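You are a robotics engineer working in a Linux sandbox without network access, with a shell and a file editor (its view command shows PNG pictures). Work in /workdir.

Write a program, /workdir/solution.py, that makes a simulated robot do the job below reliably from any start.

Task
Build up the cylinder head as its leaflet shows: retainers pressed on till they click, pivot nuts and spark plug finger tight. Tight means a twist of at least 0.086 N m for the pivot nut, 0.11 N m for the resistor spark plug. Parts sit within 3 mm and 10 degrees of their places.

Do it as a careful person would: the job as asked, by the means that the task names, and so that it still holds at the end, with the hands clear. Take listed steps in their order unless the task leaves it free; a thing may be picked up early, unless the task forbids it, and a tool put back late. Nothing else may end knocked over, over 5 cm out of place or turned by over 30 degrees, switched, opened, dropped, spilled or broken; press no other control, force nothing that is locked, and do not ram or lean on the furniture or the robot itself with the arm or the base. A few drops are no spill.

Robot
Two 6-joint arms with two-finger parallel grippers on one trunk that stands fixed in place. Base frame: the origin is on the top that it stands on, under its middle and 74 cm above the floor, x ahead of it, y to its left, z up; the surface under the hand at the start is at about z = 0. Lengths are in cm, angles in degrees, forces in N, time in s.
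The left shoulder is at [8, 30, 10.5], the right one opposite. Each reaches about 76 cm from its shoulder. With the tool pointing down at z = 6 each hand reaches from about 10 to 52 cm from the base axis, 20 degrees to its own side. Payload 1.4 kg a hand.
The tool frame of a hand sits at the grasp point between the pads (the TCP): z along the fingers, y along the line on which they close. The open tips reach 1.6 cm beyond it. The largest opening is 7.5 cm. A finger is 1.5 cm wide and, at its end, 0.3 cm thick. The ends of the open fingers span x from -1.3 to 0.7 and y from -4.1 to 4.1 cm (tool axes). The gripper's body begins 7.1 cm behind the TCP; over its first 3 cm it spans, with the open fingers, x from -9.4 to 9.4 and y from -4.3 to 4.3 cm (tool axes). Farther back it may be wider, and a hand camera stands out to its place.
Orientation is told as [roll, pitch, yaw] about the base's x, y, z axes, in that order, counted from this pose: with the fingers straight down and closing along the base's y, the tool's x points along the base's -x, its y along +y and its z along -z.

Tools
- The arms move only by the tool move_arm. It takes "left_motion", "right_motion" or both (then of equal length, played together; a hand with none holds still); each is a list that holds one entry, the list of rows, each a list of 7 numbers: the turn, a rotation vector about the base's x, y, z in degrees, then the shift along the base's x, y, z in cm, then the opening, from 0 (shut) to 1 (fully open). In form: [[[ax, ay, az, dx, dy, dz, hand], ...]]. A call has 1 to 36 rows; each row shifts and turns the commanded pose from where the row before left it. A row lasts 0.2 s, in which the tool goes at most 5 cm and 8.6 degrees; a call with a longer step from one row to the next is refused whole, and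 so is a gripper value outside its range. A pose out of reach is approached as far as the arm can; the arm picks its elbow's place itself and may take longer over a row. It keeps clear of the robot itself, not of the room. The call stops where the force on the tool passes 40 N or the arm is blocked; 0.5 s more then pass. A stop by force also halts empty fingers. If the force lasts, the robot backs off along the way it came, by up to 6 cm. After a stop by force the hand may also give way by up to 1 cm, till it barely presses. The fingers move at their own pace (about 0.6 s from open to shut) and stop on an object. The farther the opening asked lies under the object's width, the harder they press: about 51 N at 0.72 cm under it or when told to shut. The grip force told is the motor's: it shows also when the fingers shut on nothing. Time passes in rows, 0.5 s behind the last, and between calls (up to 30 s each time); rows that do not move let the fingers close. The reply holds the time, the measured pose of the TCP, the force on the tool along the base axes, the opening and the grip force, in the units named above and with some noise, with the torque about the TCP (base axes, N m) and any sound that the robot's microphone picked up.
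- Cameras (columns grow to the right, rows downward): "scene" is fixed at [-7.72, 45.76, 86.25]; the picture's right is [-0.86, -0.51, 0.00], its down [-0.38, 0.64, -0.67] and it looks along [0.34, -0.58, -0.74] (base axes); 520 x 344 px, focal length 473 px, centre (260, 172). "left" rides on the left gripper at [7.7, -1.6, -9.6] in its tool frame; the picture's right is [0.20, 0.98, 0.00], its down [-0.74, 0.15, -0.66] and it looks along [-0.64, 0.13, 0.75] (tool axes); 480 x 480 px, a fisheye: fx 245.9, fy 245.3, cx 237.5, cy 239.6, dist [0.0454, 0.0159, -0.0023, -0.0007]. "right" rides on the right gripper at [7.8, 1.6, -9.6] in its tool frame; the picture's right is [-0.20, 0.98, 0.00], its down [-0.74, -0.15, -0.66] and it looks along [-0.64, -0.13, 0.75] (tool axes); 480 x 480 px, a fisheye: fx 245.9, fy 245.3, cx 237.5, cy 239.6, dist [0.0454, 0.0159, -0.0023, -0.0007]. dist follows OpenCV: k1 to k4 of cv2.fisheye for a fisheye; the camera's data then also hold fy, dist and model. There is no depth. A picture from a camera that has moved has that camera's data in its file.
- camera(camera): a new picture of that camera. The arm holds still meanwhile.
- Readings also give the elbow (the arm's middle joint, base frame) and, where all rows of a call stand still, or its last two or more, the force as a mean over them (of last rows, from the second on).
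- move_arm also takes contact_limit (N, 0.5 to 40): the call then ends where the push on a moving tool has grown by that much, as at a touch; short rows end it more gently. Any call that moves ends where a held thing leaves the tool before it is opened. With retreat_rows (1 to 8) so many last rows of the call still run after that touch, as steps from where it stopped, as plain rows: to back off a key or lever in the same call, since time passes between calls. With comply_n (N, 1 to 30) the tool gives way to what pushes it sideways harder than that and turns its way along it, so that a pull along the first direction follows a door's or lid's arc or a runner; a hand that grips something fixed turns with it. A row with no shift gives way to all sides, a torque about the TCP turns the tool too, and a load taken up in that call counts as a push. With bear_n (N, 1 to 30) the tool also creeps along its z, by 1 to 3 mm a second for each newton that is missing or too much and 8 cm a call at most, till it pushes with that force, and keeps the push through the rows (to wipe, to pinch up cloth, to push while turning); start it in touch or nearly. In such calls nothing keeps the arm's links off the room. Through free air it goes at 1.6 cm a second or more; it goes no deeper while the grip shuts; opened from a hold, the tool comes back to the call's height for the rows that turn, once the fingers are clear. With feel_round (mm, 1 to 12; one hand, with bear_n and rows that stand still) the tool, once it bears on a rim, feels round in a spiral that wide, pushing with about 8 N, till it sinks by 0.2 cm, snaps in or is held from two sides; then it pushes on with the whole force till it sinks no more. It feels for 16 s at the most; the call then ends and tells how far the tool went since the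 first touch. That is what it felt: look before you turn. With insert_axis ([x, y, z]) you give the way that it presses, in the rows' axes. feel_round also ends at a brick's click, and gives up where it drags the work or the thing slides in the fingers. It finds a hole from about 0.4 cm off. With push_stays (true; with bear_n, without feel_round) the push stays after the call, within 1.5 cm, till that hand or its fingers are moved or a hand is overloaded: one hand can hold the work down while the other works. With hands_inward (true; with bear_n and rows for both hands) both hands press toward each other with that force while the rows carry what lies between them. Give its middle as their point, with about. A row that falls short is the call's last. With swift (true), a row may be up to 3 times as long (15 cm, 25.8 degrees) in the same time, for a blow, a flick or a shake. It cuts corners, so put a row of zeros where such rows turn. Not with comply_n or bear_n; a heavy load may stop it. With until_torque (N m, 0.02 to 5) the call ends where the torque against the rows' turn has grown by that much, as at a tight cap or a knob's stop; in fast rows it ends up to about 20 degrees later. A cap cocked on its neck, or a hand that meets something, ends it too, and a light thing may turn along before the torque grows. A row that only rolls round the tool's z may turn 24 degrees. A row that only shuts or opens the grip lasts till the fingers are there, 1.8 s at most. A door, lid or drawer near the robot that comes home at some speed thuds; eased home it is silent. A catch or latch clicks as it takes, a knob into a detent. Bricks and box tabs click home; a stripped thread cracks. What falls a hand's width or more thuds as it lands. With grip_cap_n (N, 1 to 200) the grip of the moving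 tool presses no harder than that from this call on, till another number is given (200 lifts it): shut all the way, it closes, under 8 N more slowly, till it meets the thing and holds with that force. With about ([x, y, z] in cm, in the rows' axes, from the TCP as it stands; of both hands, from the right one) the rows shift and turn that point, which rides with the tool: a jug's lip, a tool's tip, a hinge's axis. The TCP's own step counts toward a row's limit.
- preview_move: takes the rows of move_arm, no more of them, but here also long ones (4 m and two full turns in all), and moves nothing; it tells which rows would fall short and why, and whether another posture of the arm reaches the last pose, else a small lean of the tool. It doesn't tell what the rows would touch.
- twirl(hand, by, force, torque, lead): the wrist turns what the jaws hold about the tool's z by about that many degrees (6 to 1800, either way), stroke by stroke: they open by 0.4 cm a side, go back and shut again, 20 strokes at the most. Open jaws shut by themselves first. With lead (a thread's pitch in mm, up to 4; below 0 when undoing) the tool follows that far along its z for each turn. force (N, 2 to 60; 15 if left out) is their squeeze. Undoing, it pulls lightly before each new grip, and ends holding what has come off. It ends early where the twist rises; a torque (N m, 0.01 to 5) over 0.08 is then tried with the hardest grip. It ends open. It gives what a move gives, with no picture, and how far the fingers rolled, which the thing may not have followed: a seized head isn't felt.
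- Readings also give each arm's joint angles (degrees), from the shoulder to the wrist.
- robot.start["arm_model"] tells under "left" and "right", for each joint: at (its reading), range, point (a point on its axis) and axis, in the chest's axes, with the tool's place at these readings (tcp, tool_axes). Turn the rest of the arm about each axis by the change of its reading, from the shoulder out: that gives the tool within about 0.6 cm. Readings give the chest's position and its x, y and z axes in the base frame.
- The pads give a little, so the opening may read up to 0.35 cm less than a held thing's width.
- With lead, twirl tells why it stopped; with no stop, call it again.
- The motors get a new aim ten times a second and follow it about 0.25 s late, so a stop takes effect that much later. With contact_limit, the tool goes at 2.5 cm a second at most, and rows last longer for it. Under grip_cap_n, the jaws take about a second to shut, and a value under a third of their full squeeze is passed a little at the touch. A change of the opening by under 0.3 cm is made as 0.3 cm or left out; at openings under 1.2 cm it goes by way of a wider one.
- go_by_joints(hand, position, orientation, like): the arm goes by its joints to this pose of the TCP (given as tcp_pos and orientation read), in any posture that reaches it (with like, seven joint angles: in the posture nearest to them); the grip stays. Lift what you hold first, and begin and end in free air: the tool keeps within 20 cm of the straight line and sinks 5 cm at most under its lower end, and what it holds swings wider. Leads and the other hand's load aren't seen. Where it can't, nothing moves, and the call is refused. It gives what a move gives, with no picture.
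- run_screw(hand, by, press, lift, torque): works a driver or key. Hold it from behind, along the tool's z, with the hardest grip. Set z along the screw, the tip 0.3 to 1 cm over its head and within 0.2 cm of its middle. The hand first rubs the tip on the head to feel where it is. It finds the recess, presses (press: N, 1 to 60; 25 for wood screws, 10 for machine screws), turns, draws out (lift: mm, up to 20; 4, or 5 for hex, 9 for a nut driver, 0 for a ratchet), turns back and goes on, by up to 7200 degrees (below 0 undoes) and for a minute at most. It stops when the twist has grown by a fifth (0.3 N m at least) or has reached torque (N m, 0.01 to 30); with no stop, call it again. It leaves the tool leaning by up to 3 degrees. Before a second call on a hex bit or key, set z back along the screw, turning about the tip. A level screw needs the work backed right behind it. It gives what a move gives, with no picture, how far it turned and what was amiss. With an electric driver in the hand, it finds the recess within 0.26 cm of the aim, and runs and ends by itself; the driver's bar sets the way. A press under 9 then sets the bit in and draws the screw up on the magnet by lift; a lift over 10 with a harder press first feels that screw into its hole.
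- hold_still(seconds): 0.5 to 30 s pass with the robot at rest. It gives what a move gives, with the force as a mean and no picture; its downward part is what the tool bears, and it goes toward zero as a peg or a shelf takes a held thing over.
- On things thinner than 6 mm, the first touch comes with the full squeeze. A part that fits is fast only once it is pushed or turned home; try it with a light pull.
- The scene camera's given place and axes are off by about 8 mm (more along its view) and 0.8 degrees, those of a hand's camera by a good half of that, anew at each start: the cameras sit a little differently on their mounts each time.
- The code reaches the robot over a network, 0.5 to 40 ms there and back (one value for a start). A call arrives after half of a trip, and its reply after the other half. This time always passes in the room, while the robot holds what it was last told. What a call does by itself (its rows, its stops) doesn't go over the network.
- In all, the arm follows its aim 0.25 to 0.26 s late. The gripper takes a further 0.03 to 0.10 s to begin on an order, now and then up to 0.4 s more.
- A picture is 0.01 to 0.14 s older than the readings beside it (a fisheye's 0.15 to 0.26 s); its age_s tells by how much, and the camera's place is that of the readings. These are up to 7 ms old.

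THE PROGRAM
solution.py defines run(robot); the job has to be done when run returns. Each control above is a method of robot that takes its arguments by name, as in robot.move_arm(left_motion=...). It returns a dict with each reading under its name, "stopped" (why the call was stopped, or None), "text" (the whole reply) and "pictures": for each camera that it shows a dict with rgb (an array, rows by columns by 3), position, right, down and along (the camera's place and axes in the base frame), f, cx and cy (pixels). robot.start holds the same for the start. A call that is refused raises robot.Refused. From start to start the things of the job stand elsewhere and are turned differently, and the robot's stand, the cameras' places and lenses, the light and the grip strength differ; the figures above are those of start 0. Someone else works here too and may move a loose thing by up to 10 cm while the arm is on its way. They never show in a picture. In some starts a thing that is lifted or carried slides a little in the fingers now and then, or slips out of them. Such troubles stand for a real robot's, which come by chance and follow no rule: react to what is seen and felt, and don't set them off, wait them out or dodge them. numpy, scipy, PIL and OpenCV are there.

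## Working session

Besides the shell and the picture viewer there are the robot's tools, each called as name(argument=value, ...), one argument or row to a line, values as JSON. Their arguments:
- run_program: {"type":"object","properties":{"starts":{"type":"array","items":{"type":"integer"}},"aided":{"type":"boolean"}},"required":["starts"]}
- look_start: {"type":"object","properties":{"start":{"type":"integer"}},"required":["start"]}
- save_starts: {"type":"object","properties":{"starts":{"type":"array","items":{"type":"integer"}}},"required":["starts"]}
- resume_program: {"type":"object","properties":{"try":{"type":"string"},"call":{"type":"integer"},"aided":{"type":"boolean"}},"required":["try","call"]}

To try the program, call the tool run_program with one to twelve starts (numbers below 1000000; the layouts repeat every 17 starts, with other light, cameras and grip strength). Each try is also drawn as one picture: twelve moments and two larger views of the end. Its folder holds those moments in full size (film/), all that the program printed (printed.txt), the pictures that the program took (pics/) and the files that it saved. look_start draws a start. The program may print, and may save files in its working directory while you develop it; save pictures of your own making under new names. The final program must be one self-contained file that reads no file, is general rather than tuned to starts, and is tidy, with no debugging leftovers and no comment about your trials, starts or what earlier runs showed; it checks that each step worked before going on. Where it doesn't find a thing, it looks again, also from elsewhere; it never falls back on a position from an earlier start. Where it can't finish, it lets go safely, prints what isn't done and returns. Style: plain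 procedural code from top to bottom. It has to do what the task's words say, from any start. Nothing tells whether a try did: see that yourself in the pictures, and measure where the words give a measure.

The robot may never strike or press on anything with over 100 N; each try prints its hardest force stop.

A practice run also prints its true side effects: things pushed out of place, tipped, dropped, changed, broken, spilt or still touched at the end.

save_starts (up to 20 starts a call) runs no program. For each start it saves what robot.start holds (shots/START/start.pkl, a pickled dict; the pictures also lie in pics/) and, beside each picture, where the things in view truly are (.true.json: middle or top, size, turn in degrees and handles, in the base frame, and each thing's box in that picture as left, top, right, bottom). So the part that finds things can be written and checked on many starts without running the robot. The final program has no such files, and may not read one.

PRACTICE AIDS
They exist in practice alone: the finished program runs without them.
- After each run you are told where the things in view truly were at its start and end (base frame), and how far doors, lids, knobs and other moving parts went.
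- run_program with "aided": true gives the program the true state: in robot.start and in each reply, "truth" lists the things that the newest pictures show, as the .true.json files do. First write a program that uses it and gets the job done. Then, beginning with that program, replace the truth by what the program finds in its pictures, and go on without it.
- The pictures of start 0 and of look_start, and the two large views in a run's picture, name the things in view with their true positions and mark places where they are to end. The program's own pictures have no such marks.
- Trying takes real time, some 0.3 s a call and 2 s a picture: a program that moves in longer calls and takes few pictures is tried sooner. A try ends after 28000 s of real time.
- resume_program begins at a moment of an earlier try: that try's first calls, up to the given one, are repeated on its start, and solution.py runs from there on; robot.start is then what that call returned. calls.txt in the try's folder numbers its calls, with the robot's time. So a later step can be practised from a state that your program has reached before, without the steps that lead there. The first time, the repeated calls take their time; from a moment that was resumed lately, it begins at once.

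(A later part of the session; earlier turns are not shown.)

```bash
cd /workdir && cat src/e_find.py src/e_survey.py src/f_plan.py
```

```text
# ---------------------------------------------------------------- finding things

def onto_level(view, pixels, height):
    """Where the lines of sight through pixels meet a level."""
    camera = camera_of(view)
    rays = to_rays(view, pixels) @ camera[:3, :3].T
    return camera[:3, 3] + rays * ((height - camera[2, 3]) / np.minimum(rays[:, 2:], -1e-3))


def colours_on_table(view, skip=()):
    """Where a picture should show bare table, and how much lighter, redder and yellower than the wood each pixel is."""
    grid = np.stack(np.meshgrid(np.arange(1.5, 480, 4), np.arange(1.5, 480, 4)), axis=-1).reshape(-1, 2)
    places = onto_level(view, grid, 0.5)
    seen = carry(inv(camera_of(view)), places)
    bare = in_picture(view, grid) & (norm(seen, axis=1) < 60) & (places[:, 0] > -4) & (places[:, 0] < 66) & (abs(places[:, 1]) < 57)
    bare[bare] = unhidden(seen[bare], screens_in(view, skip, 0.5))
    bare = bare.reshape(120, 120)
    red, green, blue = cv2.split(np.log(cv2.GaussianBlur(view["image"], (0, 0), 0.8) + 8))
    colours = np.dstack([(red + green + blue) / 3, red - green, green - blue])
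    coarse = cv2.resize(colours, (120, 120), interpolation=cv2.INTER_AREA)
    wood = np.median(coarse[bare | ~bare.any()], axis=0)
    for _ in range(3):
        weights = (bare * np.exp(-0.5 * (((coarse - wood) / [0.5, 0.1, 0.08]) ** 2).sum(axis=2)) + 1e-6)[..., None]
        wood = cv2.GaussianBlur(coarse * weights, (0, 0), 8) / cv2.GaussianBlur(weights, (0, 0), 8)[..., None]
    return bare.repeat(4, axis=0).repeat(4, axis=1), colours - cv2.resize(wood, (480, 480))


def patches(mask, least):
    """The pixels of each connected patch in a mask, the largest first."""
    count, labels, stats, _ = cv2.connectedComponentsWithStats(mask.astype(np.uint8))
    return [np.argwhere(labels == k)[:, ::-1] for k in 1 + np.argsort(-stats[1:, 4]) if stats[k, 4] >= least]


def silhouette(view, form, pose):
    mask, pixels = np.zeros((480, 480), np.uint8), to_pixels(view, carry(pose, form["corners"]))
    for corners in np.split(pixels, form["splits"]):
        cv2.fillConvexPoly(mask, cv2.convexHull((corners * 16).round().astype(np.int32)), 1, cv2.LINE_8, 4)
    return mask > 0


def metal_in(colours, brass):
    """The pixels of brass, or those of steel."""
    light, red, yellow = cv2.split(colours)
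    glare = (light > 0.2) & (red < -0.1) & (yellow > red + 0.02)
    mask = (yellow > 0.13) | glare if brass else ((yellow < -0.11) & ~glare) | ((light < -0.9) & (yellow < 0.05))
    return cv2.morphologyEx(mask.astype(np.uint8), cv2.MORPH_CLOSE, np.ones((5, 5))) > 0


def trust_on_table(kind, pose):
    """A part on the table may shift and, unless it is round, turn."""
    turn = 0.1 if kind in ("spring", "retainer") and abs(pose[2, 2]) > 0.9 else 15
    return trust_in(at(*-carry(pose, [SHAPES[kind]["middle"]])[0]) @ pose, 2, 2, 0.005, 0.1, 0.1, turn)


def recognise(view, patch, metal, bare, brass):
    """The part that explains a patch of metal best: its merit, kind and pose."""
    camera, screens, found = camera_of(view), screens_in(view, loose_things()), [(0, None, None)]
    for kind, rest in [(kind, rest) for kind, part in PARTS.items() if part["brass"] == brass for rest in part["rests"]]:
        form, trust = SHAPES[kind], trust_on_table(kind, rest)
        middle = carry(rest, [form["middle"]])[0]
        place = onto_level(view, [patch.mean(axis=0)], middle[2])[0]
        turns = ROUND[:1] if len(PARTS[kind]["turns"]) > 1 and abs(rest[2, 2]) > 0.9 else ROUND
        guesses = inv(camera) @ at(*place[:2]) @ rz(turns) @ at(*-middle[:2]) @ rest
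        if 0.3 < len(patch) / (silhouette(view, form, guesses[0]).sum() + 1) < 3:
            pose, score, _ = search(view, form, guesses, trust, screens, 6, count=4, gap=1.5)
            drawn = silhouette(view, form, pose)
            around = cv2.dilate(drawn.astype(np.uint8), np.ones((11, 11))) > 0
            around[patch[:, 1], patch[:, 0]] = True
            overlap = (drawn & metal & bare).sum() / (((drawn | metal & around) & bare).sum() + 1)
            found.append(((score + overlap) * (shown_share(view, form, pose, screens) > 0.88), kind, camera @ pose))
    return max(found, key=lambda result: result[0])


def blueness_in(view):
    """How much bluer than the wood each pixel is."""
    red, _, blue = cv2.split(cv2.GaussianBlur(view["image"], (0, 0), 1) + 10)
    return (np.log(blue / red) - np.median(np.log(blue / red))) * (blue > 25)


def spot_head(view):
    """Seeks the head by the rim of its blue plate. Gives its pose in the camera's frame and that pose's weight, or None."""
    camera, form, blue = camera_of(view), SHAPES["head"], blueness_in(view) > 0.85
    rim = rounded(-8.9, 4.8, 6.1, 0.3, 0.8)[[3, 10, 17, 24]]
    rim = np.linspace(rim, np.roll(rim, 1, axis=0), 12).reshape(-1, 3)
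    blueness, guesses = cv2.GaussianBlur(blue.astype(np.float32), (0, 0), 2), []
    shifts = at(*np.mgrid[-11:11:0.7, -11:11:0.7].reshape(2, -1))
    for patch in patches(blue, 150)[:2]:
        place = onto_level(view, [patch.mean(axis=0)], 0.8)[0]
        for yaw in range(0, 360, 10):
            poses = inv(camera) @ at(*place[:2]) @ shifts @ rz(yaw) @ at(2)
            near = rim[unhidden(carry(poses[len(poses) // 2], rim + [0, 0, 0.3]), [(form, poses[len(poses) // 2], -0.2)])]
            pixels = to_pixels(view, carry(poses, near).reshape(-1, 3)).reshape(len(poses), -1, 2)
            scores = cv2.remap(blueness, pixels.astype(np.float32), None, cv2.INTER_LINEAR).sum(axis=1)
            guesses.append((scores.max(), poses[scores.argmax()]))
    guesses = [guess for _, guess in sorted(guesses, key=lambda guess: -guess[0])[:20]]
    if not guesses:
        return None
    screens = screens_in(view, things_of("head"))
    pose, score, told = search(view, form, guesses, within(3, 3, 2, 3, 3, 10), screens, 12, (5, 3, 2, 1, 0.6), 12, 3)
    return (pose, told) if score > 0.55 and shown_share(view, form, pose, screens) > 0.7 else None


def spot_leaflet(view):
    """Seeks the leaflet round the largest white patches. Gives its pose in the camera's frame, or None."""
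    white = (blueness_in(view) > 0.42) & (view["image"][..., 0] > np.median(view["image"][..., 0]))
    white = cv2.morphologyEx(white.astype(np.uint8), cv2.MORPH_OPEN, np.ones((5, 5)))
    camera, form = camera_of(view), SHAPES["leaflet"]
    guesses = [inv(camera) @ at(*onto_level(view, [patch.mean(axis=0)], 12)[0, :2]) @ rz(yaw) @ at(x, y)
               for patch in patches(white, 2000)[:2] for yaw, x, y in product(range(-40, 41, 10), (-3, 2, 7), (-6, 0, 6))]
    if not guesses:
        return None
    screens = screens_in(view, things_of("leaflet"))
    pose, score, _ = search(view, form, guesses, within(9, 9, 2, 2, 2, 10), screens, 30, (8, 5, 3, 2, 1, 0.6), 10, 4)
    return pose if score > 0.65 and shown_share(view, form, pose, screens) > 0.6 else None


def spot_stand(view):
    """Seeks the stand for the rods round each dark patch that may be its spare hole. Gives its score and pose."""
    (bare, colours), camera, screens = colours_on_table(view), camera_of(view), screens_in(view)
    form, guesses = SHAPES["stand"], []
    for patch in patches(bare & (colours[..., 0] < -0.45) & (colours[..., 2] > -0.1), 25)[:8]:
        place = onto_level(view, [patch.mean(axis=0)], 2.6)[0]
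        if 0.6 < len(patch) * (norm(place - camera[:3, 3]) / view["f"]) ** 2 < 2.5:
            guesses += list(inv(camera) @ at(*place[:2]) @ rz(np.arange(0, 360, 6)) @ at(0, 6.6))
    guesses = [guess for guess in guesses if shown_share(view, form, guess, screens) > 0.8]
    if not guesses:
        return 0.0, None
    pose, score, _ = search(view, form, guesses, within(1, 1, 0.02, 0.1, 0.1, 5), screens, 1.5)
    return score, camera @ pose


def sharpness(view, points):
    """How well a view shows each point on the table, from 0 (hidden or far) to 1."""
    camera = camera_of(view)
    seen = carry(inv(camera), points)
    distance = norm(seen, axis=1)
    merit = ((42 - distance) / 18).clip(0, 1) * (((camera[2, 3] - points[:, 2]) / distance - 0.5) / 0.25).clip(0, 1)
    merit *= in_picture(view, (to_pixels(view, seen) - 240) * 1.12 + 240)
    merit[merit > 0] *= unhidden(seen[merit > 0], screens_in(view, loose_things(), 1.0))
    return merit


def scan(view):
    """Brings the list of loose parts up to date by a view. Gives the places of all the metal that it shows."""
    (bare, colours), eye, places = colours_on_table(view, loose_things()), camera_of(view)[:3, 3], [np.full(3, 999.0)]
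    for brass in (True, False):
        metal = metal_in(colours, brass)
        for patch in patches(metal & bare, 12):
            place = onto_level(view, [patch.mean(axis=0)], 0.8)[0]
            distance = norm(place - eye)
            if not 0.6 < len(patch) * (distance / view["f"]) ** 2 < 60:
                continue
            places.append(place)
            if distance < 34 and eye[2] - 0.8 > 0.65 * distance:
                merit, kind, pose = recognise(view, patch, metal, bare, brass)
                if merit > 1.3:
                    middle = carry(pose, [SHAPES[kind]["middle"]])[0]
                    rivals = [thing for thing in loose_things() if norm((middle_of(thing) - middle)[:2]) < 1.9]
                    if all(merit > thing["merit"] for thing in rivals):
                        THINGS[:] = things_but(rivals)
                        add_thing(kind, pose=pose, merit=merit, tried=[])
    for thing in loose_things():
        middle = middle_of(thing) * [1, 1, 0] + [0, 0, 0.8]
        if norm(places - middle, axis=1).min() > 3.5 and sharpness(view, middle[None])[0] > 0.4:
            forget(thing)
    return places


# ---------------------------------------------------------------- looking round

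def begin(robot):
    """Sets up the arms, with nothing known yet of their errors or of the room, and lifts them clear of it."""
    spreads = np.r_[np.tile([2.5] * 6 + [1.2] * 3 + [0.8] * 3 + [0.2] * 3 + [0.4] * 3, 2), 30, 30, 30]
    JOB.update(robot=robot, reply=robot.start, state=np.zeros(39), known=within(*spreads), floor=13, clicks=0, lost=[],
               random=np.random.default_rng(0))
    THINGS.clear()
    add_thing("mast", pose=at())
    for hand in HANDS:
        learn_arm(hand, robot.start)
        add_thing("shoulder", pose=at(*ARM[hand]["base"]))
    for hand in HANDS:
        ARM[hand]["mount"] = find_mount(view_of(hand, robot.start["pictures"][hand]))
    for hand in HANDS:
        take_command(hand)
        slide(hand, at(z=7) @ tool_now(hand) @ ry(-12))
        park(hand)


def viewpoints(hand, target, nearest, farthest, count, leans=(-30, 40)):
    """Joints of postures from which the hand's camera has a point in free sight below the fingers."""
    uniform = JOB["random"].uniform
    turns = downward(uniform(-180, 180, count), uniform(*leans, count)) @ rx(uniform(-30, 30, count))
    rays = (turns @ ry(uniform(-27, -3, count)) @ rx(uniform(-18, 18, count)))[:, :3, 2]
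    eyes = target - rays * uniform(nearest, farthest, (count, 1))
    joints = joints_for(hand, at(*eyes.T) @ turns @ at(*-MOUNT[hand][:3, 3]))
    joints = joints[leeway(hand, joints) > 4]
    return joints[height_at(hand, joints, FULL_OPENING) > max(JOB["floor"] + 1, 6)]


def view_from(hand, joints):
    """What a view from a posture would hold, but for its picture."""
    return dict(view_of(hand, JOB["robot"].start["pictures"][hand]), joints=joints, width=FULL_OPENING)


def look_out(hand):
    """Looks about from high up till it sees the head and the leaflet. Gives the view of the leaflet and its pose in it."""
    head = leaflet = None
    for bearing, lean in ((30, 25), (25, 55), (55, 25), (5, 25), (45, 45), (0, 50), (75, 25), (-25, 25), (40, 35)):
        pose = at(*ARM[hand]["base"]) @ rz(-bearing if hand == "left" else bearing) @ at(26, 0, 20 + lean / 5) @ downward(0, lean)
        if (head is None or leaflet is None) and travel(hand, pose, FULL_OPENING):
            view = look(hand)
            if head is None and (head := spot_head(view)):
                if not things_of("head"):
                    seen = camera_of(view) @ head[0]
                    JOB["state"][36:] = *seen[:2, 3], to_step(seen)[5]
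                    add_thing("head", on_head=at())
                learn_from(view, *head)
            if leaflet is None and (pose := spot_leaflet(view)) is not None:
                leaflet = view, pose
    return head, leaflet


def calibrate_arm(hand, count=7):
    """Looks at the head from postures that differ as much as they can. Gives the views that showed it."""
    room, postures = room_for(hand), viewpoints(hand, carry(head_pose(), [[-2, 0, DECK]])[0], 15, 30, 4000)
    chosen, views, apart = [], [], norm(postures - joints_now(hand), axis=1)
    while len(chosen) < count and apart.max(initial=0) > 0:
        posture = postures[apart.argmax()]
        apart[apart.argmax()] = 0
        if gap_at(hand, posture, room, FULL_OPENING) > 2.9:
            chosen.append(posture)
            apart = np.minimum(apart, norm(postures - posture, axis=1))
    while chosen:
        posture = chosen.pop(np.argmin(norm(chosen - joints_now(hand), axis=1)))
        if travel(hand, true_pose(hand, posture), FULL_OPENING):
            view = look(hand)
            if see_head(view, (45,) if len(views) < 3 else (15, 45), learn=True):
                views.append(view)
    return views


def place_leaflet(view, pose, margin):
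    """Notes the leaflet as seen in a view, nearer by a margin."""
    seen = camera_of(view) @ pose @ at(-9.6)
    THINGS[:] = things_but(things_of("leaflet"))
    add_thing("leaflet", pose=at(*seen[:2, 3]) @ rz(to_step(seen)[5]) @ at(9.6 - margin))


def find_head():
    """Finds the head and the leaflet and calibrates both arms. Gives the views taken, or None."""
    views = []
    for hand in HANDS:
        head, leaflet = look_out(hand)
        if head is None:
            return None
        if leaflet:
            place_leaflet(*leaflet, 3)
        own = calibrate_arm(hand)
        if len(own) < 5:
            own += calibrate_arm(hand)
        if len(own) < 5:
            return None
        if leaflet:
            place_leaflet(*leaflet, 0.3)
        views += own
        park(hand)
    return views


def table_spots():
    """Points all over the part of the table that the hands reach."""
    spots = np.array([(x, y, 0.7) for x in np.arange(-2, 62, 1.5) for y in np.arange(-54, 55, 1.5)])
    free = np.min([norm(spots[:, :2] - ARM[hand]["base"], axis=1) for hand in HANDS], axis=0) < 56
    for thing in things_but(loose_things()):
        depths = carry(inv(place_of(thing)), spots) @ thing["shape"]["planes"][:, :3].T + thing["shape"]["planes"][:, 3]
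        free &= np.maximum.reduceat(depths, thing["shape"]["firsts"], axis=1).min(axis=1) > 0.8
    return spots[free]


def next_view(spots, interest):
    """Takes a picture of as many interesting spots as can be seen at once. Gives the views taken."""
    offers, rooms = [], {hand: room_for(hand, drops=()) for hand in HANDS}
    for target in spots[JOB["random"].choice(len(spots), 8, p=interest / interest.sum())]:
        for hand in HANDS:
            for posture in viewpoints(hand, target, max(JOB["floor"] + 10, 18), 32, 400)[:8]:
                offers.append((sharpness(view_from(hand, posture), spots) ** 2 @ interest, hand, posture))
    for _, hand, posture in sorted(offers, key=lambda offer: -offer[0]):
        if gap_at(hand, posture, rooms[hand], FULL_OPENING) > 2.5:
            park(other_than(hand))
            if travel(hand, true_pose(hand, posture), FULL_OPENING):
                return [look(hand)]
    return []


def find_stand(views):
    """Finds the stand with its rods, in the views or in further ones that are added to them."""
    spots, found, new = table_spots(), [], list(views)
    interest = np.exp(-norm(spots - head_pose()[:3, 3], axis=1) / 15)
    for _ in range(25):
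        for view in new:
            found.append(spot_stand(view))
            interest *= 0.3 ** sharpness(view, spots)
        score, pose = max(found, key=lambda result: result[0])
        if score > 0.7:
            add_thing("stand", pose=pose)
            for y in ROD_HOLES:
                add_thing("rod", pose=pose @ at(0, y, 0.4), hole=y, tried=[])
            JOB["floor"] = 3
            return True
        new = next_view(spots, interest)
        views += new
    return False


def survey(kinds, near, views=()):
    """Looks over the table, beginning near a point, till all parts of these kinds are accounted for."""
    spots, metal = table_spots(), []
    seen, likely = np.zeros(len(spots)), np.exp(-norm(spots[:, :2] - near[:2], axis=1) / 12)
    for _ in range(45):
        for view in views:
            seen += sharpness(view, spots)
            metal += scan(view)
        sure = [thing for thing in loose_things()
                if thing["merit"] > 1.5 or seen[norm(spots - middle_of(thing), axis=1).argmin()] > 1 + 15 * (1.52 - thing["merit"])]
        doubtful = things_but(sure + things_but(loose_things()))
        if all(len([thing for thing in things_but(doubtful) if thing["kind"] == kind]) >= len(PARTS[kind]["places"]) for kind in kinds):
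            break
        known = cKDTree(np.concatenate([carry(thing["pose"], thing["shape"]["dots"]) for thing in sure] + [[[999, 0, 0]]]))
        hints = [place for place in metal if known.query(place)[0] > 1.8] + [middle_of(thing) for thing in doubtful] + [[999, 0, 0]]
        views = next_view(spots, (likely + 5 * (cKDTree(hints).query(spots)[0] < 1.6)) * 0.25 ** seen)


# ---------------------------------------------------------------- choosing hand, grasp and way

LIFT = 3.5


def opening_for(width):
    return min(width + 1.2, FULL_OPENING)


@lru_cache(None)
def grasps_of(kind):
    """The ways to take a part: the tool's pose in the part's frame as it holds it, and as it reaches for it."""
    part, grasps = PARTS[kind], []
    back = inv(part["rests"][0]) if part["rests"] else at()
    for number, (point, turns, width, depth) in enumerate(part["grips"]):
        for turn, lean, tilt in product(turns, range(-40, 46, 5), (0, -10, 10) if len(turns) == 2 else (0,)):
            holding, reaching = (back @ at(*point) @ rz(turn) @ rx(side) @ downward(0, lean) @ at(z=-depth) for side in (0, tilt))
            grasps.append(dict(holding=holding, reaching=reaching, width=width, fits=number == 0 and tilt == 0, tilt=tilt))
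    return grasps


def strain(hand, tools, rises):
    """What it costs to work at these poses of the tool and so high above them; infinite where out of reach."""
    room = np.min([leeway(hand, joints_for(hand, at(z=height) @ tools)) for height in rises], axis=0)
    lean = np.degrees(np.arccos(-tools[..., 2, 2].clip(-1, 1)))
    return np.where(room > 2.5, 4 / np.maximum(room, 2.5) + (lean / 40) ** 2, np.inf)


def crowding(hand, tool, rises, room, width):
    """What it costs to go straight down to a pose of the tool; infinite where the room is in the way."""
    gap = min(gap_at(hand, joints, room, width, False) for joints in joints_for(hand, at(z=np.linspace(0, max(rises), 4)) @ tool))
    return np.inf if gap < 0.05 else 1.5 * max(1 / (gap + 0.1) - 1.2, 0)


def open_places(thing, count=14):
    """Poses in which a part could rest on open parts of the table, spread out before the robot."""
    spots = np.array([(x, y) for x in range(14, 44, 2) for y in range(-42, 43, 2)])
    dots = np.concatenate([carry(place_of(other), other["shape"]["dots"]) for other in things_but([thing])])
    gaps = cKDTree(dots[:, :2]).query(spots)[0]
    reach = np.min([norm(spots - ARM[hand]["base"], axis=1) for hand in HANDS], axis=0)
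    merit, poses = np.where((gaps > 5) & (reach > 17), np.minimum(gaps, 11) - 0.15 * abs(reach - 28), -np.inf), []
    for _ in range(count):
        if merit.max() > -np.inf:
            spot = spots[merit.argmax()]
            merit[norm(spots - spot, axis=1) < 7] = -np.inf
            for rest in PARTS[thing["kind"]]["rests"]:
                poses += list(at(*spot) @ rz(ROUND[::2]) @ at(*-carry(rest, [thing["shape"]["middle"]])[0, :2]) @ rest)
    return np.array(poses).reshape(-1, 4, 4)


def above_table(tools, width):
    """Whether the hand is level enough and clear of the table at these poses."""
    corners = np.r_[hand_shape(round(opening_for(width), 1))["corners"], CAMERA_BOX["corners"]]
    heights = tools[..., 2, :3] @ corners.T + tools[..., 2, 3:]
    return (heights > np.where(corners[:, 2] < -3, 0.8, -0.2 * abs(tools[..., 2, 1:2]).clip(0, 0.1) * 10)).all(axis=-1) & (abs(tools[..., 2, 1]) < 0.2)


def seats_at(kind, place):
    return at(*place, PARTS[kind]["seat"]) @ rz(PARTS[kind]["turns"])


def choose_move(thing, place):
    """The first of the fewest and easiest moves that bring a part to its place on the head, or with no place, into the open.

    Gives the cost of all moves, the hand, the grasp's number and where to set the part down (None: on the head).
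    """
    part, grasps, spots = PARTS[thing["kind"]], grasps_of(thing["kind"]), open_places(thing)
    seats = head_pose() @ seats_at(thing["kind"], place) if place else spots[:0]
    poses, entry = np.r_[thing["pose"][None], seats, spots], part["gates"][0] - part["seat"] + 0.6
    on_head = np.isin(np.arange(len(poses)), 1 + np.arange(len(seats)))
    tools = poses[:, None] @ np.array([grasp["holding"] for grasp in grasps])
    tools[0] = thing["pose"] @ np.array([grasp["reaching"] for grasp in grasps])
    widths, fits, tilts = (np.array([grasp[key] for grasp in grasps]) for key in ("width", "fits", "tilt"))
    usable = fits | ~on_head[:, None]
    for width in set(widths):
        usable[:, widths == width] &= above_table(tools[:, widths == width], width)
    costs, heights = np.full((len(poses), 2, len(grasps)), np.inf), {False: (0, LIFT + 1), True: (0, entry, entry + 1.5)}
    for (side, hand), (goal, rises) in product(enumerate(HANDS), heights.items()):
        chosen = usable & (on_head == goal)[:, None]
        costs[:, side][chosen] = strain(hand, tools[chosen], rises)
    for hand, tool in thing["tried"]:
        costs[0, HANDS.index(hand)] += 1.5 * np.exp(-(norm(tools[0, :, :3, :3] - tool[:3, :3], axis=(1, 2)) / 0.5) ** 2)
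    costs = (costs + 0.2 * abs(tilts) + 0.3 * ~fits).reshape(len(poses), -1)
    ends, checked = on_head if place else np.arange(len(poses)) > 0, set()
    rooms = [room_for(hand, [thing], drops=()) for hand in HANDS]
    while True:
        ahead, steps = np.where(ends, 0, np.inf), []
        for _ in range(4):
            arrive = costs + ahead[:, None]
            leave = costs + arrive.min(axis=0) + 4
            steps.append((leave.argmin(axis=1), arrive.argmin(axis=0)))
            ahead = np.where(ends, 0, leave.min(axis=1))
        if ahead[0] == np.inf:
            return np.inf, None, None, None
        node, route = 0, []
        for grasp_from, node_with in steps[::-1]:
            if not ends[node]:
                route += [(node, grasp_from[node]), (node_with[grasp_from[node]], grasp_from[node])]
                node = route[-1][0]
        if checked.issuperset(route):
            node, number = route[1]
            return ahead[0], HANDS[number // len(grasps)], number, None if on_head[node] else poses[node]
        for node, number in set(route) - checked:
            side, grasp = divmod(number, len(grasps))
            costs[node, number] += crowding(HANDS[side], tools[node, grasp], heights[on_head[node]], rooms[side], opening_for(widths[grasp]))
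            checked.add((node, number))
```

```bash
cd /workdir && cat src/g_handle.py src/h_fit.py
```

```text
# ---------------------------------------------------------------- taking parts from the table

def holds(hand):
    thing = ARM[hand]["held"]
    return thing is not None and width_now(hand) > 0.5 * thing["width"]


def slid_to(thing, in_hand):
    """The nearest pose in the hand to which a part gets by sliding along the pads and swinging between them."""
    slid = to_step(at(z=-1) @ in_hand @ inv(at(z=-1) @ thing["gripped"])) * [1, 0, 1, 0, 1, 0]
    return at(z=1) @ from_step(slid) @ at(z=-1) @ thing["gripped"]


def slides_seen(views, thing, form):
    """The poses in the hand to which the views suggest that a part has slid and swung, the likeliest first."""
    back, found = inv(ARM[views[0][0]["hand"]]["mount"]), []
    slides = np.mgrid[-1.5:1.51:0.1, 0:1, -1.5:1.51:0.1].reshape(3, -1).T
    if len(views) == 1:
        slides = slides[abs(slides @ unit(inv(back)[:3, 3])) < 0.2]
    for swing in range(-36, 37, 6 if thing["kind"] == "rod" else 12):
        start, scores = at(z=1) @ ry(swing) @ at(z=-1) @ thing["gripped"], -0.05 * norm(slides, axis=1) - 0.002 * abs(swing)
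        for number, (view, link, screens) in enumerate(views):
            edge = edge_points(view, form, link @ back @ start, [] if number else screens, 2)
            if len(edge["pixels"]) >= 8:
                scores = scores + shift_scores(view, edge, slides @ start[:3, :3] @ edge_slopes(view, link @ back @ start, edge)[:, :3].T)
        for _ in range(3):
            found.append((scores.max(), at(*slides[scores.argmax()]) @ start))
            scores[norm(slides - slides[scores.argmax()], axis=1) < 0.35] = -1
    return [pose for _, pose in sorted(found, key=lambda result: -result[0])]


def see_in_hand(view, others=()):
    """Corrects the pose of the held part in the hand. Gives how much the views speak for it."""
    mount, thing = ARM[view["hand"]]["mount"], ARM[view["hand"]]["held"]
    form, screens, rest = thing.get("detail", thing["shape"]), screens_in(view, [thing]), thing["gripped"]
    views, blind, found = [(view, np.eye(4), screens), *others], not others and thing["kind"] == "rod", []
    trust = trust_in(at(z=-1) @ rest, 0.15, 0.06, 0.15 if others else 0.03, 0.7, 0.3 if blind else 2.5, 0.7)
    for start, prior in [(thing["in_hand"], rest)] + [(start, start) for start in slides_seen(views, thing, form)[:0 if blind else 6]]:
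        pose = mount @ fit(view, form, inv(mount) @ start, trust, screens, (2, 1, 0.6), inv(mount) @ prior, 1.5, others)[0]
        moved = to_step(at(z=-1) @ pose @ inv(at(z=-1) @ rest))
        doubt = min(0.08 * norm(moved[:3]) + 0.006 * norm(moved[3:]), 0.1) + 0.01 * (prior is not rest)
        found.append((evidence(views, form, inv(mount) @ pose) - doubt, pose))
    merit, pose = max(found, key=lambda result: result[0])
    if merit > 0:
        thing["in_hand"], moved = pose, to_step(inv(rest) @ pose)
        if moved @ trust @ moved > 12 and not blind:
            thing["gripped"] = slid_to(thing, pose)
    return merit


def see_in_stand(view, rod, reach):
    """Corrects the poses of the stand and of a rod in it. False if the rod isn't there."""
    camera, stand = camera_of(view), things_of("stand")[0]
    pose, score, _ = search(view, stand["shape"], [inv(camera) @ stand["pose"]], trust_on_table("stand", stand["pose"]),
                            screens_in(view, [stand]), reach)
    if score > 0.4:
        for thing in [stand, *[thing for thing in THINGS if "hole" in thing]][::-1]:
            thing["pose"] = camera @ pose @ inv(stand["pose"]) @ thing["pose"]
    upright = inv(camera) @ stand["pose"] @ at(0, rod["hole"], 0.4)
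    pose, score, _ = search(view, rod["shape"], [upright], within(0.03, 0.03, 0.005, 1.5, 1.5, 0.1), screens_in(view, [rod]), 0,
                            (8, 5, 3, 2, 1, 0.6))
    rod["pose"] = camera @ pose
    return score > 0.45


def see_on_table(view, thing, reach):
    """Corrects the pose of a part that rests on the table or in the stand. False if it isn't there."""
    if "hole" in thing:
        return see_in_stand(view, thing, reach)
    camera, form, screens = camera_of(view), thing["shape"], screens_in(view, [thing])
    trust = trust_on_table(thing["kind"], thing["pose"])
    pose, score, _ = search(view, form, [inv(camera) @ thing["pose"]], trust, screens, reach, gap=1.5)
    if thing["kind"] == "spring":
        fits = [(*search(view, coil, [pose], trust, screens, 10, (1.5, 1, 0.6), 2), coil) for coil in map(coil_shape, range(0, 360, 30))]
        pose, coil_score, _, thing["detail"] = max(fits, key=lambda result: result[1])
        score = max(score, coil_score)
    metal = metal_in(colours_on_table(view, [thing])[1], PARTS[thing["kind"]]["brass"])
    there = score > 0.4 and metal[silhouette(view, form, pose)].mean() > 0.3
    if there:
        thing["pose"] = camera @ pose
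    return there


def feel_table(hand, thing):
    """Touches the table beside a part, and corrects the part's pose along the line of sight by the height found."""
    corners, level = hand_shape(round(width_now(hand), 1))["corners"], thing.get("level", 0)
    depth = carry(tool_now(hand), corners)[:, 2].min() - level + 0.8
    sight = middle_of(thing) - (tool_now(hand) @ ARM[hand]["mount"])[:3, 3]
    lower(hand, depth)
    table = carry(tool_now(hand), corners)[:, 2].min()
    if abs(table) < 0.7:
        thing.update(pose=at(*sight * (table - level) / sight[2]) @ thing["pose"], level=table)
        lower(hand, -depth)
    return abs(table) < 0.7


def reach_for(hand, thing, grasp):
    """Brings the open fingers round a part. False if it isn't where it was thought or they don't get down beside it."""
    planned = thing["pose"] @ grasp["reaching"]
    for reach in (25, 8, 5):
        if not see_on_table(look(hand), thing, reach):
            thing["missed"] = True
            return False
        tool = thing["pose"] @ grasp["reaching"]
        moved = to_step(inv(planned) @ tool)
        if norm(moved[:3]) > 2 or norm(moved[3:]) > 12:
            return False
        if reach == 25:
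            slide(hand, at(z=2.3) @ tool)
        else:
            settle(hand, at(z=2.3) @ tool, tolerance=0.025 * reach, tries=4)
        if reach == 8 and "hole" not in thing and not feel_table(hand, thing):
            return False
    for most in (3, 0.6):
        if (tool_now(hand) - tool)[2, 3] > 0.12:
            lower(hand, min((tool_now(hand) - tool)[2, 3], most))
    return norm((inv(tool_now(hand)) @ tool)[:3, 3] * [1, 1, 1.4]) < 0.55


def pick(hand, thing, number):
    """Takes a part with the grasp of this number and lifts it. False if the hand is left empty."""
    arm, grasps = ARM[hand], grasps_of(thing["kind"])
    grasp = grasps[number % len(grasps)]
    opening, lift = opening_for(grasp["width"]), LIFT + ("hole" in thing)
    thing["tried"].append((hand, thing["pose"] @ grasp["reaching"]))
    park(other_than(hand))
    if not travel(hand, at(z=LIFT) @ thing["pose"] @ grasp["reaching"], opening):
        return False
    if reach_for(hand, thing, grasp):
        set_grip(hand, 0, 4, grip_cap_n=PARTS[thing["kind"]]["force"])
        if abs(width_now(hand) + 0.12 - grasp["width"]) < 0.35:
            tool, nominal = tool_now(hand), inv(grasp["holding"])
            offset = (inv(tool) @ thing["pose"] - inv(grasp["reaching"]))[:3, 3]
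            gripped = at(*offset * [1, 0, 1]) @ nominal
            thing.update(in_hand=gripped, gripped=gripped, taken=gripped, width=grasp["width"], tried=[], level=0)
            thing.pop("hole", None)
            arm["held"] = thing
            rise(hand, lift)
            return True
        set_grip(hand, opening, 2)
    rise(hand, max(0, (at(z=LIFT) @ thing["pose"] @ grasp["reaching"] - tool_now(hand))[2, 3]))
    return False


def let_go(hand, height):
    """Opens the fingers and lifts them away."""
    thing = ARM[hand]["held"]
    set_grip(hand, opening_for(thing["width"]), 2)
    ARM[hand]["held"] = None
    rise(hand, height)


def set_down(hand, pose):
    """Sets the held part down on the table at a pose. False if the hand doesn't get there with it."""
    thing = ARM[hand]["held"]
    park(other_than(hand))
    if not travel(hand, at(z=LIFT) @ pose @ inv(thing["in_hand"])) or not holds(hand):
        return False
    slide(hand, at(z=-0.5) @ pose @ inv(thing["in_hand"]), 0.5)
    thing["pose"] = at(*(place_of(thing) - pose)[:2, 3]) @ pose
    let_go(hand, LIFT)
    thing["missed"] = not see_on_table(look(hand), thing, 15)
    return True


def lose(thing, place):
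    """Takes a part off the list, to be sought round a place."""
    forget(thing)
    JOB["lost"].append(([thing["kind"]], place))


def empty_hand(hand):
    """Sets down what a hand still holds, or notes that it has lost it."""
    thing = ARM[hand]["held"]
    if holds(hand):
        poses = open_places(thing)
        askew = poses @ inv(thing["taken"]) @ thing["in_hand"]
        poses = np.r_[poses, at(z=-carry(askew, thing["shape"]["corners"])[..., 2].min(axis=-1)) @ askew]
        tools = poses @ inv(thing["in_hand"])
        costs = np.where(above_table(tools, thing["width"]), strain(hand, tools, (0, LIFT)), np.inf)
        costs[len(askew):] += 10
        for number in np.argsort(costs)[:6]:
            if costs[number] < np.inf and holds(hand) and set_down(hand, poses[number]):
                break
    if ARM[hand]["held"] and not holds(hand):
        ARM[hand]["held"] = None
        lose(thing, tool_now(hand)[:3, 3])
        set_grip(hand, opening_for(thing["width"]), 8)


def make_room(thing):
    """Moves the nearest loose part that can be moved away from a part that can't be taken. False if there is none."""
    for other in sorted(loose_things(), key=lambda other: norm(middle_of(other) - middle_of(thing))):
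        if other is not thing and norm(middle_of(other) - middle_of(thing)) < 12:
            _, hand, number, pose = choose_move(other, None)
            if hand:
                if pick(hand, other, number):
                    set_down(hand, pose)
                    empty_hand(hand)
                return True
    return False


def fetch(kind, place):
    """Gets a part of a kind into a hand that can fit it at a place. Gives that hand, or None."""
    for _ in range(16):
        for hand in HANDS:
            if ARM[hand]["held"]:
                return hand if ARM[hand]["held"]["kind"] == kind else None
        for thing in [thing for thing in THINGS if thing.get("missed")]:
            lose(thing, middle_of(thing))
        while JOB["lost"]:
            survey(*JOB["lost"].pop())
        spare = [thing for thing in things_of(kind) if "on_head" not in thing]
        if not spare:
            survey([kind], head_pose()[:3, 3])
            spare = [thing for thing in things_of(kind) if "on_head" not in thing]
        if not spare:
            return None
        (_, hand, number, pose), thing = min(((choose_move(thing, place), thing) for thing in spare), key=lambda plan: plan[0][0])
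        if hand is None:
            if not make_room(thing):
                return None
        elif pick(hand, thing, number):
            if pose is None and holds(hand):
                return hand
            if holds(hand):
                set_down(hand, pose)
            empty_hand(hand)
    return None


# ---------------------------------------------------------------- fitting parts on the head

def watch(hand, depth):
    """Sets the other hand's camera to look from the side at the held part, which is to go down by depth."""
    other, thing = other_than(hand), ARM[hand]["held"]
    target = place_of(thing)[:3, 3] - [0, 0, 1]
    sight, room = unit(target - (tool_now(hand) @ ARM[hand]["mount"])[:3, 3]), room_for(other, drops=(-3, 0, depth / 2, depth))
    postures = viewpoints(other, target, 17, 30, 8000, (0, 65))
    rays = target - (true_pose(other, postures) @ ARM[other]["mount"])[:, :3, 3]
    merits = norm(np.cross(sight, unit(rays)), axis=1) ** 2 / norm(rays, axis=1) * (abs(unit(rays)[:, 2] + 0.5) < 0.25)
    offers = []
    for merit, posture in sorted(zip(merits, postures), key=lambda offer: -offer[0])[:150]:
        if merit > 0 and len(offers) < 30 and gap_at(other, posture, room, FULL_OPENING) > 2:
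            view = view_from(other, posture)
            back, screens = inv(camera_of(view)), screens_in(view, [thing, *things_of("head")])
            shares = [shown_share(view, seen["shape"], back @ place_of(seen), screens) for seen in (thing, *things_of("head"))]
            offers.append((merit * shares[0] * shares[1], posture))
    for _, posture in sorted(offers, key=lambda offer: -offer[0])[:4]:
        if travel(other, true_pose(other, posture), FULL_OPENING) and see_head(look(other), learn=True):
            return True
    return False


def look_at_head(hand, watched, thing):
    """A view by a hand, and the further views that fit takes: that of the other hand if it watches."""
    own = look(hand)
    see_head(own)
    if not watched:
        return own, []
    side = look(other_than(hand))
    link = inv(camera_of(side)) @ ARM[side["hand"]]["head"] @ inv(ARM[hand]["head"]) @ camera_of(own)
    return own, [(side, link, screens_in(side, [thing]))]


def locate(hand, watched):
    """The held part's pose on the head, as the cameras show it."""
    see_in_hand(*look_at_head(hand, watched, ARM[hand]["held"]))
    return held_on_head(hand)


def see_seated(hand, thing, watched):
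    """How far a part on the head is from where it was put, and the share of its edges that were found."""
    own, others = look_at_head(hand, watched, thing)
    seat, form = inv(camera_of(own)) @ ARM[hand]["head"] @ thing["on_head"], thing.get("detail", thing["shape"])
    pose, score, _ = fit(own, form, seat, within(0.15, 0.15, 0.3, 3, 3, 10), screens_in(own, [thing]), (3, 2, 1, 0.6), gap=1.5, others=others)
    return to_step(inv(seat) @ pose), score


def held_on_head(hand):
    return inv(ARM[hand]["head"]) @ place_of(ARM[hand]["held"])


def tool_for(hand, seat, height):
    """The tool's pose that has the held part straight over its seat at a height."""
    return ARM[hand]["head"] @ at(z=height - seat[2, 3]) @ seat @ inv(ARM[hand]["held"]["in_hand"])


def align(hand, seat, height, watched):
    """Brings the held part straight over its seat at a height."""
    for attempt in range(4):
        seen = locate(hand, watched)
        if attempt and norm((seen - seat)[:2, 3]) < 0.08 and abs(seen[2, 3] - height) < 0.3 and norm(seen[:2, 2]) < 0.03:
            return
        if holds(hand):
            settle(hand, tool_for(hand, seat, height), ARM[hand]["held"]["in_hand"][:3, 3], 0.07)


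def wiggle(hand, radius):
    """Circles the commanded pose round where it is."""
    command, steps = ARM[hand]["command"], np.linspace(0, 1, 33)
    radii = 0.3 + (radius - 0.3) * steps
    commands = [*(at(radii * np.cos(6 * np.pi * steps), radii * np.sin(6 * np.pi * steps)) @ command), command, command]
    send(hand, commands, [ARM[hand]["grip"]] * len(commands))


def pass_gates(hand, seat, watched):
    """Lowers the aligned part past each height at which it may catch, wiggling it where it does. True once it is down."""
    height = held_on_head(hand)[2, 3]
    for gate in PARTS[ARM[hand]["held"]["kind"]]["gates"]:
        lower(hand, height - (gate - 0.9))
        height = gate - 0.9
        for radius in (0.7, 0.9, None):
            seen = locate(hand, watched)
            if not holds(hand) or norm((seen - seat)[:2, 3]) > 0.6 or norm(seen[:2, 2]) > 0.2:
                return False
            if seen[2, 3] < gate - 0.28:
                break
            if radius is None:
                return False
            wiggle(hand, radius)
    return True


def insert(hand, place):
    """Lowers the held part onto its seat and lets it go. False, with the part lifted off again, if it doesn't get there."""
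    arm, thing = ARM[hand], ARM[hand]["held"]
    part, seats = PARTS[thing["kind"]], seats_at(thing["kind"], place)
    hover, room = part["gates"][0] + 0.55, room_for(hand, drops=())
    tools, rises = head_pose() @ seats @ inv(thing["in_hand"]), (0, hover - part["seat"] + 1)
    costs = [cost + crowding(hand, tool, rises, room, opening_for(thing["width"])) if cost < np.inf else cost
             for cost, tool in zip(strain(hand, tools, rises), tools)]
    seat, arm["head"] = seats[np.argmin(costs)], head_pose()
    if not travel(hand, tool_for(hand, seat, hover + 1)) or not holds(hand):
        return False
    see_head(look(hand), learn=True)
    watched = watch(hand, hover - part["seat"] + 1)
    for _ in range(5):
        align(hand, seat, hover, watched)
        if holds(hand) and pass_gates(hand, seat, watched):
            thing["on_head"] = at(z=-2.8) @ seat if thing["kind"] == "rod" else seat
            let_go(hand, max(hover - part["seat"], 2.5))
            see_seated(hand, thing, watched)
            return True
        slide(hand, at(z=hover + 1 - held_on_head(hand)[2, 3]) @ tool_now(hand), 0.5)
        if not holds(hand) or strain(hand, tool_for(hand, seat, part["seat"]), rises) == np.inf:
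            break
    return False


def press(hand, place):
    """Presses a retainer home with the fingertips on both sides of the valve's stem. True once it clicks."""
    arm, turn = ARM[hand], inv(ARM[hand]["head"]) @ tool_now(hand)
    turn[:3, 3] = 0
    corners = hand_shape(1.1)["corners"]
    heights = carry(turn, corners)[:, 2]
    tip, clicks = corners[heights < heights.min() + 0.1].mean(axis=0) * [1, 0, 1], JOB["clicks"]

    def tips_at(height):
        return arm["head"] @ at(*place, height) @ turn @ at(*-tip)

    for _ in range(6):
        slide(hand, tips_at(13), grip=1.15 / FULL_OPENING)
        see_head(look(hand))
        settle(hand, tips_at(13), tip, 0.06)
        lower(hand, 1.2)
        start, joints = read_joints(hand, arm["command"]), joints_now(hand)
        lever = carry(read_pose(hand, joints + 0.01 * np.eye(6)), [tip])[:, 0, 2] - carry(read_pose(hand, joints), [tip])[0, 2]
        for force in (5, 10, 15, 20, 25, 30, 34, 38):
            command = read_pose(hand, start - force * np.degrees(lever) / STIFFNESS)
            if not send(hand, between(arm["command"], command, 4), [arm["grip"]] * 4) or JOB["clicks"] > clicks:
                break
        send(hand, between(arm["command"], read_pose(hand, start), 8), [arm["grip"]] * 8)
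        slide(hand, tips_at(15.5))
        if JOB["clicks"] > clicks:
            return True
    return False


def choose_turn(thing):
    """The hand, its lean, and the yaws from which and by which it can turn a hexagon, stroke by stroke."""
    part, yaws, offers = PARTS[thing["kind"]], np.arange(180, -180, -10), []
    opening, drop = opening_for(thing["width"]), part["seat"] - part["tight"]
    for hand, lean in product(HANDS, range(5, 41, 5)):
        tools, room = place_of(thing) @ at(z=part["hexagon"] - drop), room_for(hand, [thing], drops=())
        tools = at(*tools[:3, 3]) @ downward(yaws + JOB["state"][38], lean) @ at(z=-1.15)
        costs = np.array([cost + crowding(hand, tool, (0, drop), room, opening) if cost < np.inf else cost
                          for cost, tool in zip(strain(hand, tools, (0, drop + 2)), tools)])
        for first, span in product(range(len(yaws)), (60, 120)):
            offers.append((np.roll(costs, -first)[:span // 10 + 1].max() + 2 * (span < 120), hand, lean, yaws[first], span))
    return min(offers)


def tighten(thing):
    """Screws a nut or the plug down till it twice in a row resists more than its twist. True once it is tight."""
    part, (cost, hand, lean, first, span) = PARTS[thing["kind"]], choose_turn(thing)
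    arm, opening, height = ARM[hand], opening_for(thing["width"]), part["seat"] - 0.05

    def tool_at(yaw, height):
        return arm["head"] @ at(*thing["on_head"][:2, 3], height + part["hexagon"]) @ downward(yaw, lean) @ at(z=-1.15)

    clear, arm["head"] = thing["shape"]["corners"][:, 2].max() - part["hexagon"] + 1.5, head_pose()
    park(other_than(hand))
    if cost == np.inf or not travel(hand, tool_at(first, height + clear), opening):
        return False
    see_head(look(hand), learn=True)
    settle(hand, tool_at(first, height + 1))
    lower(hand, 1)
    resisted = tight = False
    for _ in range(11 * 360 // span):
        set_grip(hand, 0, 3, grip_cap_n=part["force"])
        turns = np.linspace(0, span, 19)[1:]
        follow(hand, joints_for(hand, tool_at(first - turns, height - 0.3)), until_torque=part["twist"])
        turned = to_step(tool_at(first, height) @ inv(tool_now(hand)))[5]
        tight, resisted = resisted and bool(JOB["reply"]["stopped"]) and turned < 85, bool(JOB["reply"]["stopped"])
        height = max(height - PITCH * turned / 360, part["tight"])
        set_grip(hand, opening, 1)
        if tight:
            break
        follow(hand, joints_for(hand, tool_at(first - np.linspace(turned, 0, int(abs(turned) / 7.5) + 2)[1:], height)))
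    rise(hand, clear)
    thing["on_head"] = at(z=part["tight"] - part["seat"]) @ thing["on_head"]
    see_seated(hand, thing, False)
    return tight


def fit_part(kind, place):
    """One step of the leaflet. True once it is done."""
    for _ in range(4):
        hand = fetch(kind, place)
        if hand is None:
            return False
        thing = ARM[hand]["held"]
        if insert(hand, place):
            return press(hand, place) if kind == "retainer" else tighten(thing) if "tight" in PARTS[kind] else True
        empty_hand(hand)
    return False


def run(robot):
    steps = [(kind, place) for kind, part in PARTS.items() for place in part["places"]]
    begin(robot)
    views = find_head()
    if views and find_stand(views):
        survey(PARTS, head_pose()[:3, 3], views)
        while steps and fit_part(*steps[0]):
            steps.pop(0)
    for hand in HANDS:
        empty_hand(hand)
        park(hand)
    if steps:
        print("Not done:", ", ".join(PARTS[kind]["name"] for kind, _ in steps))
```

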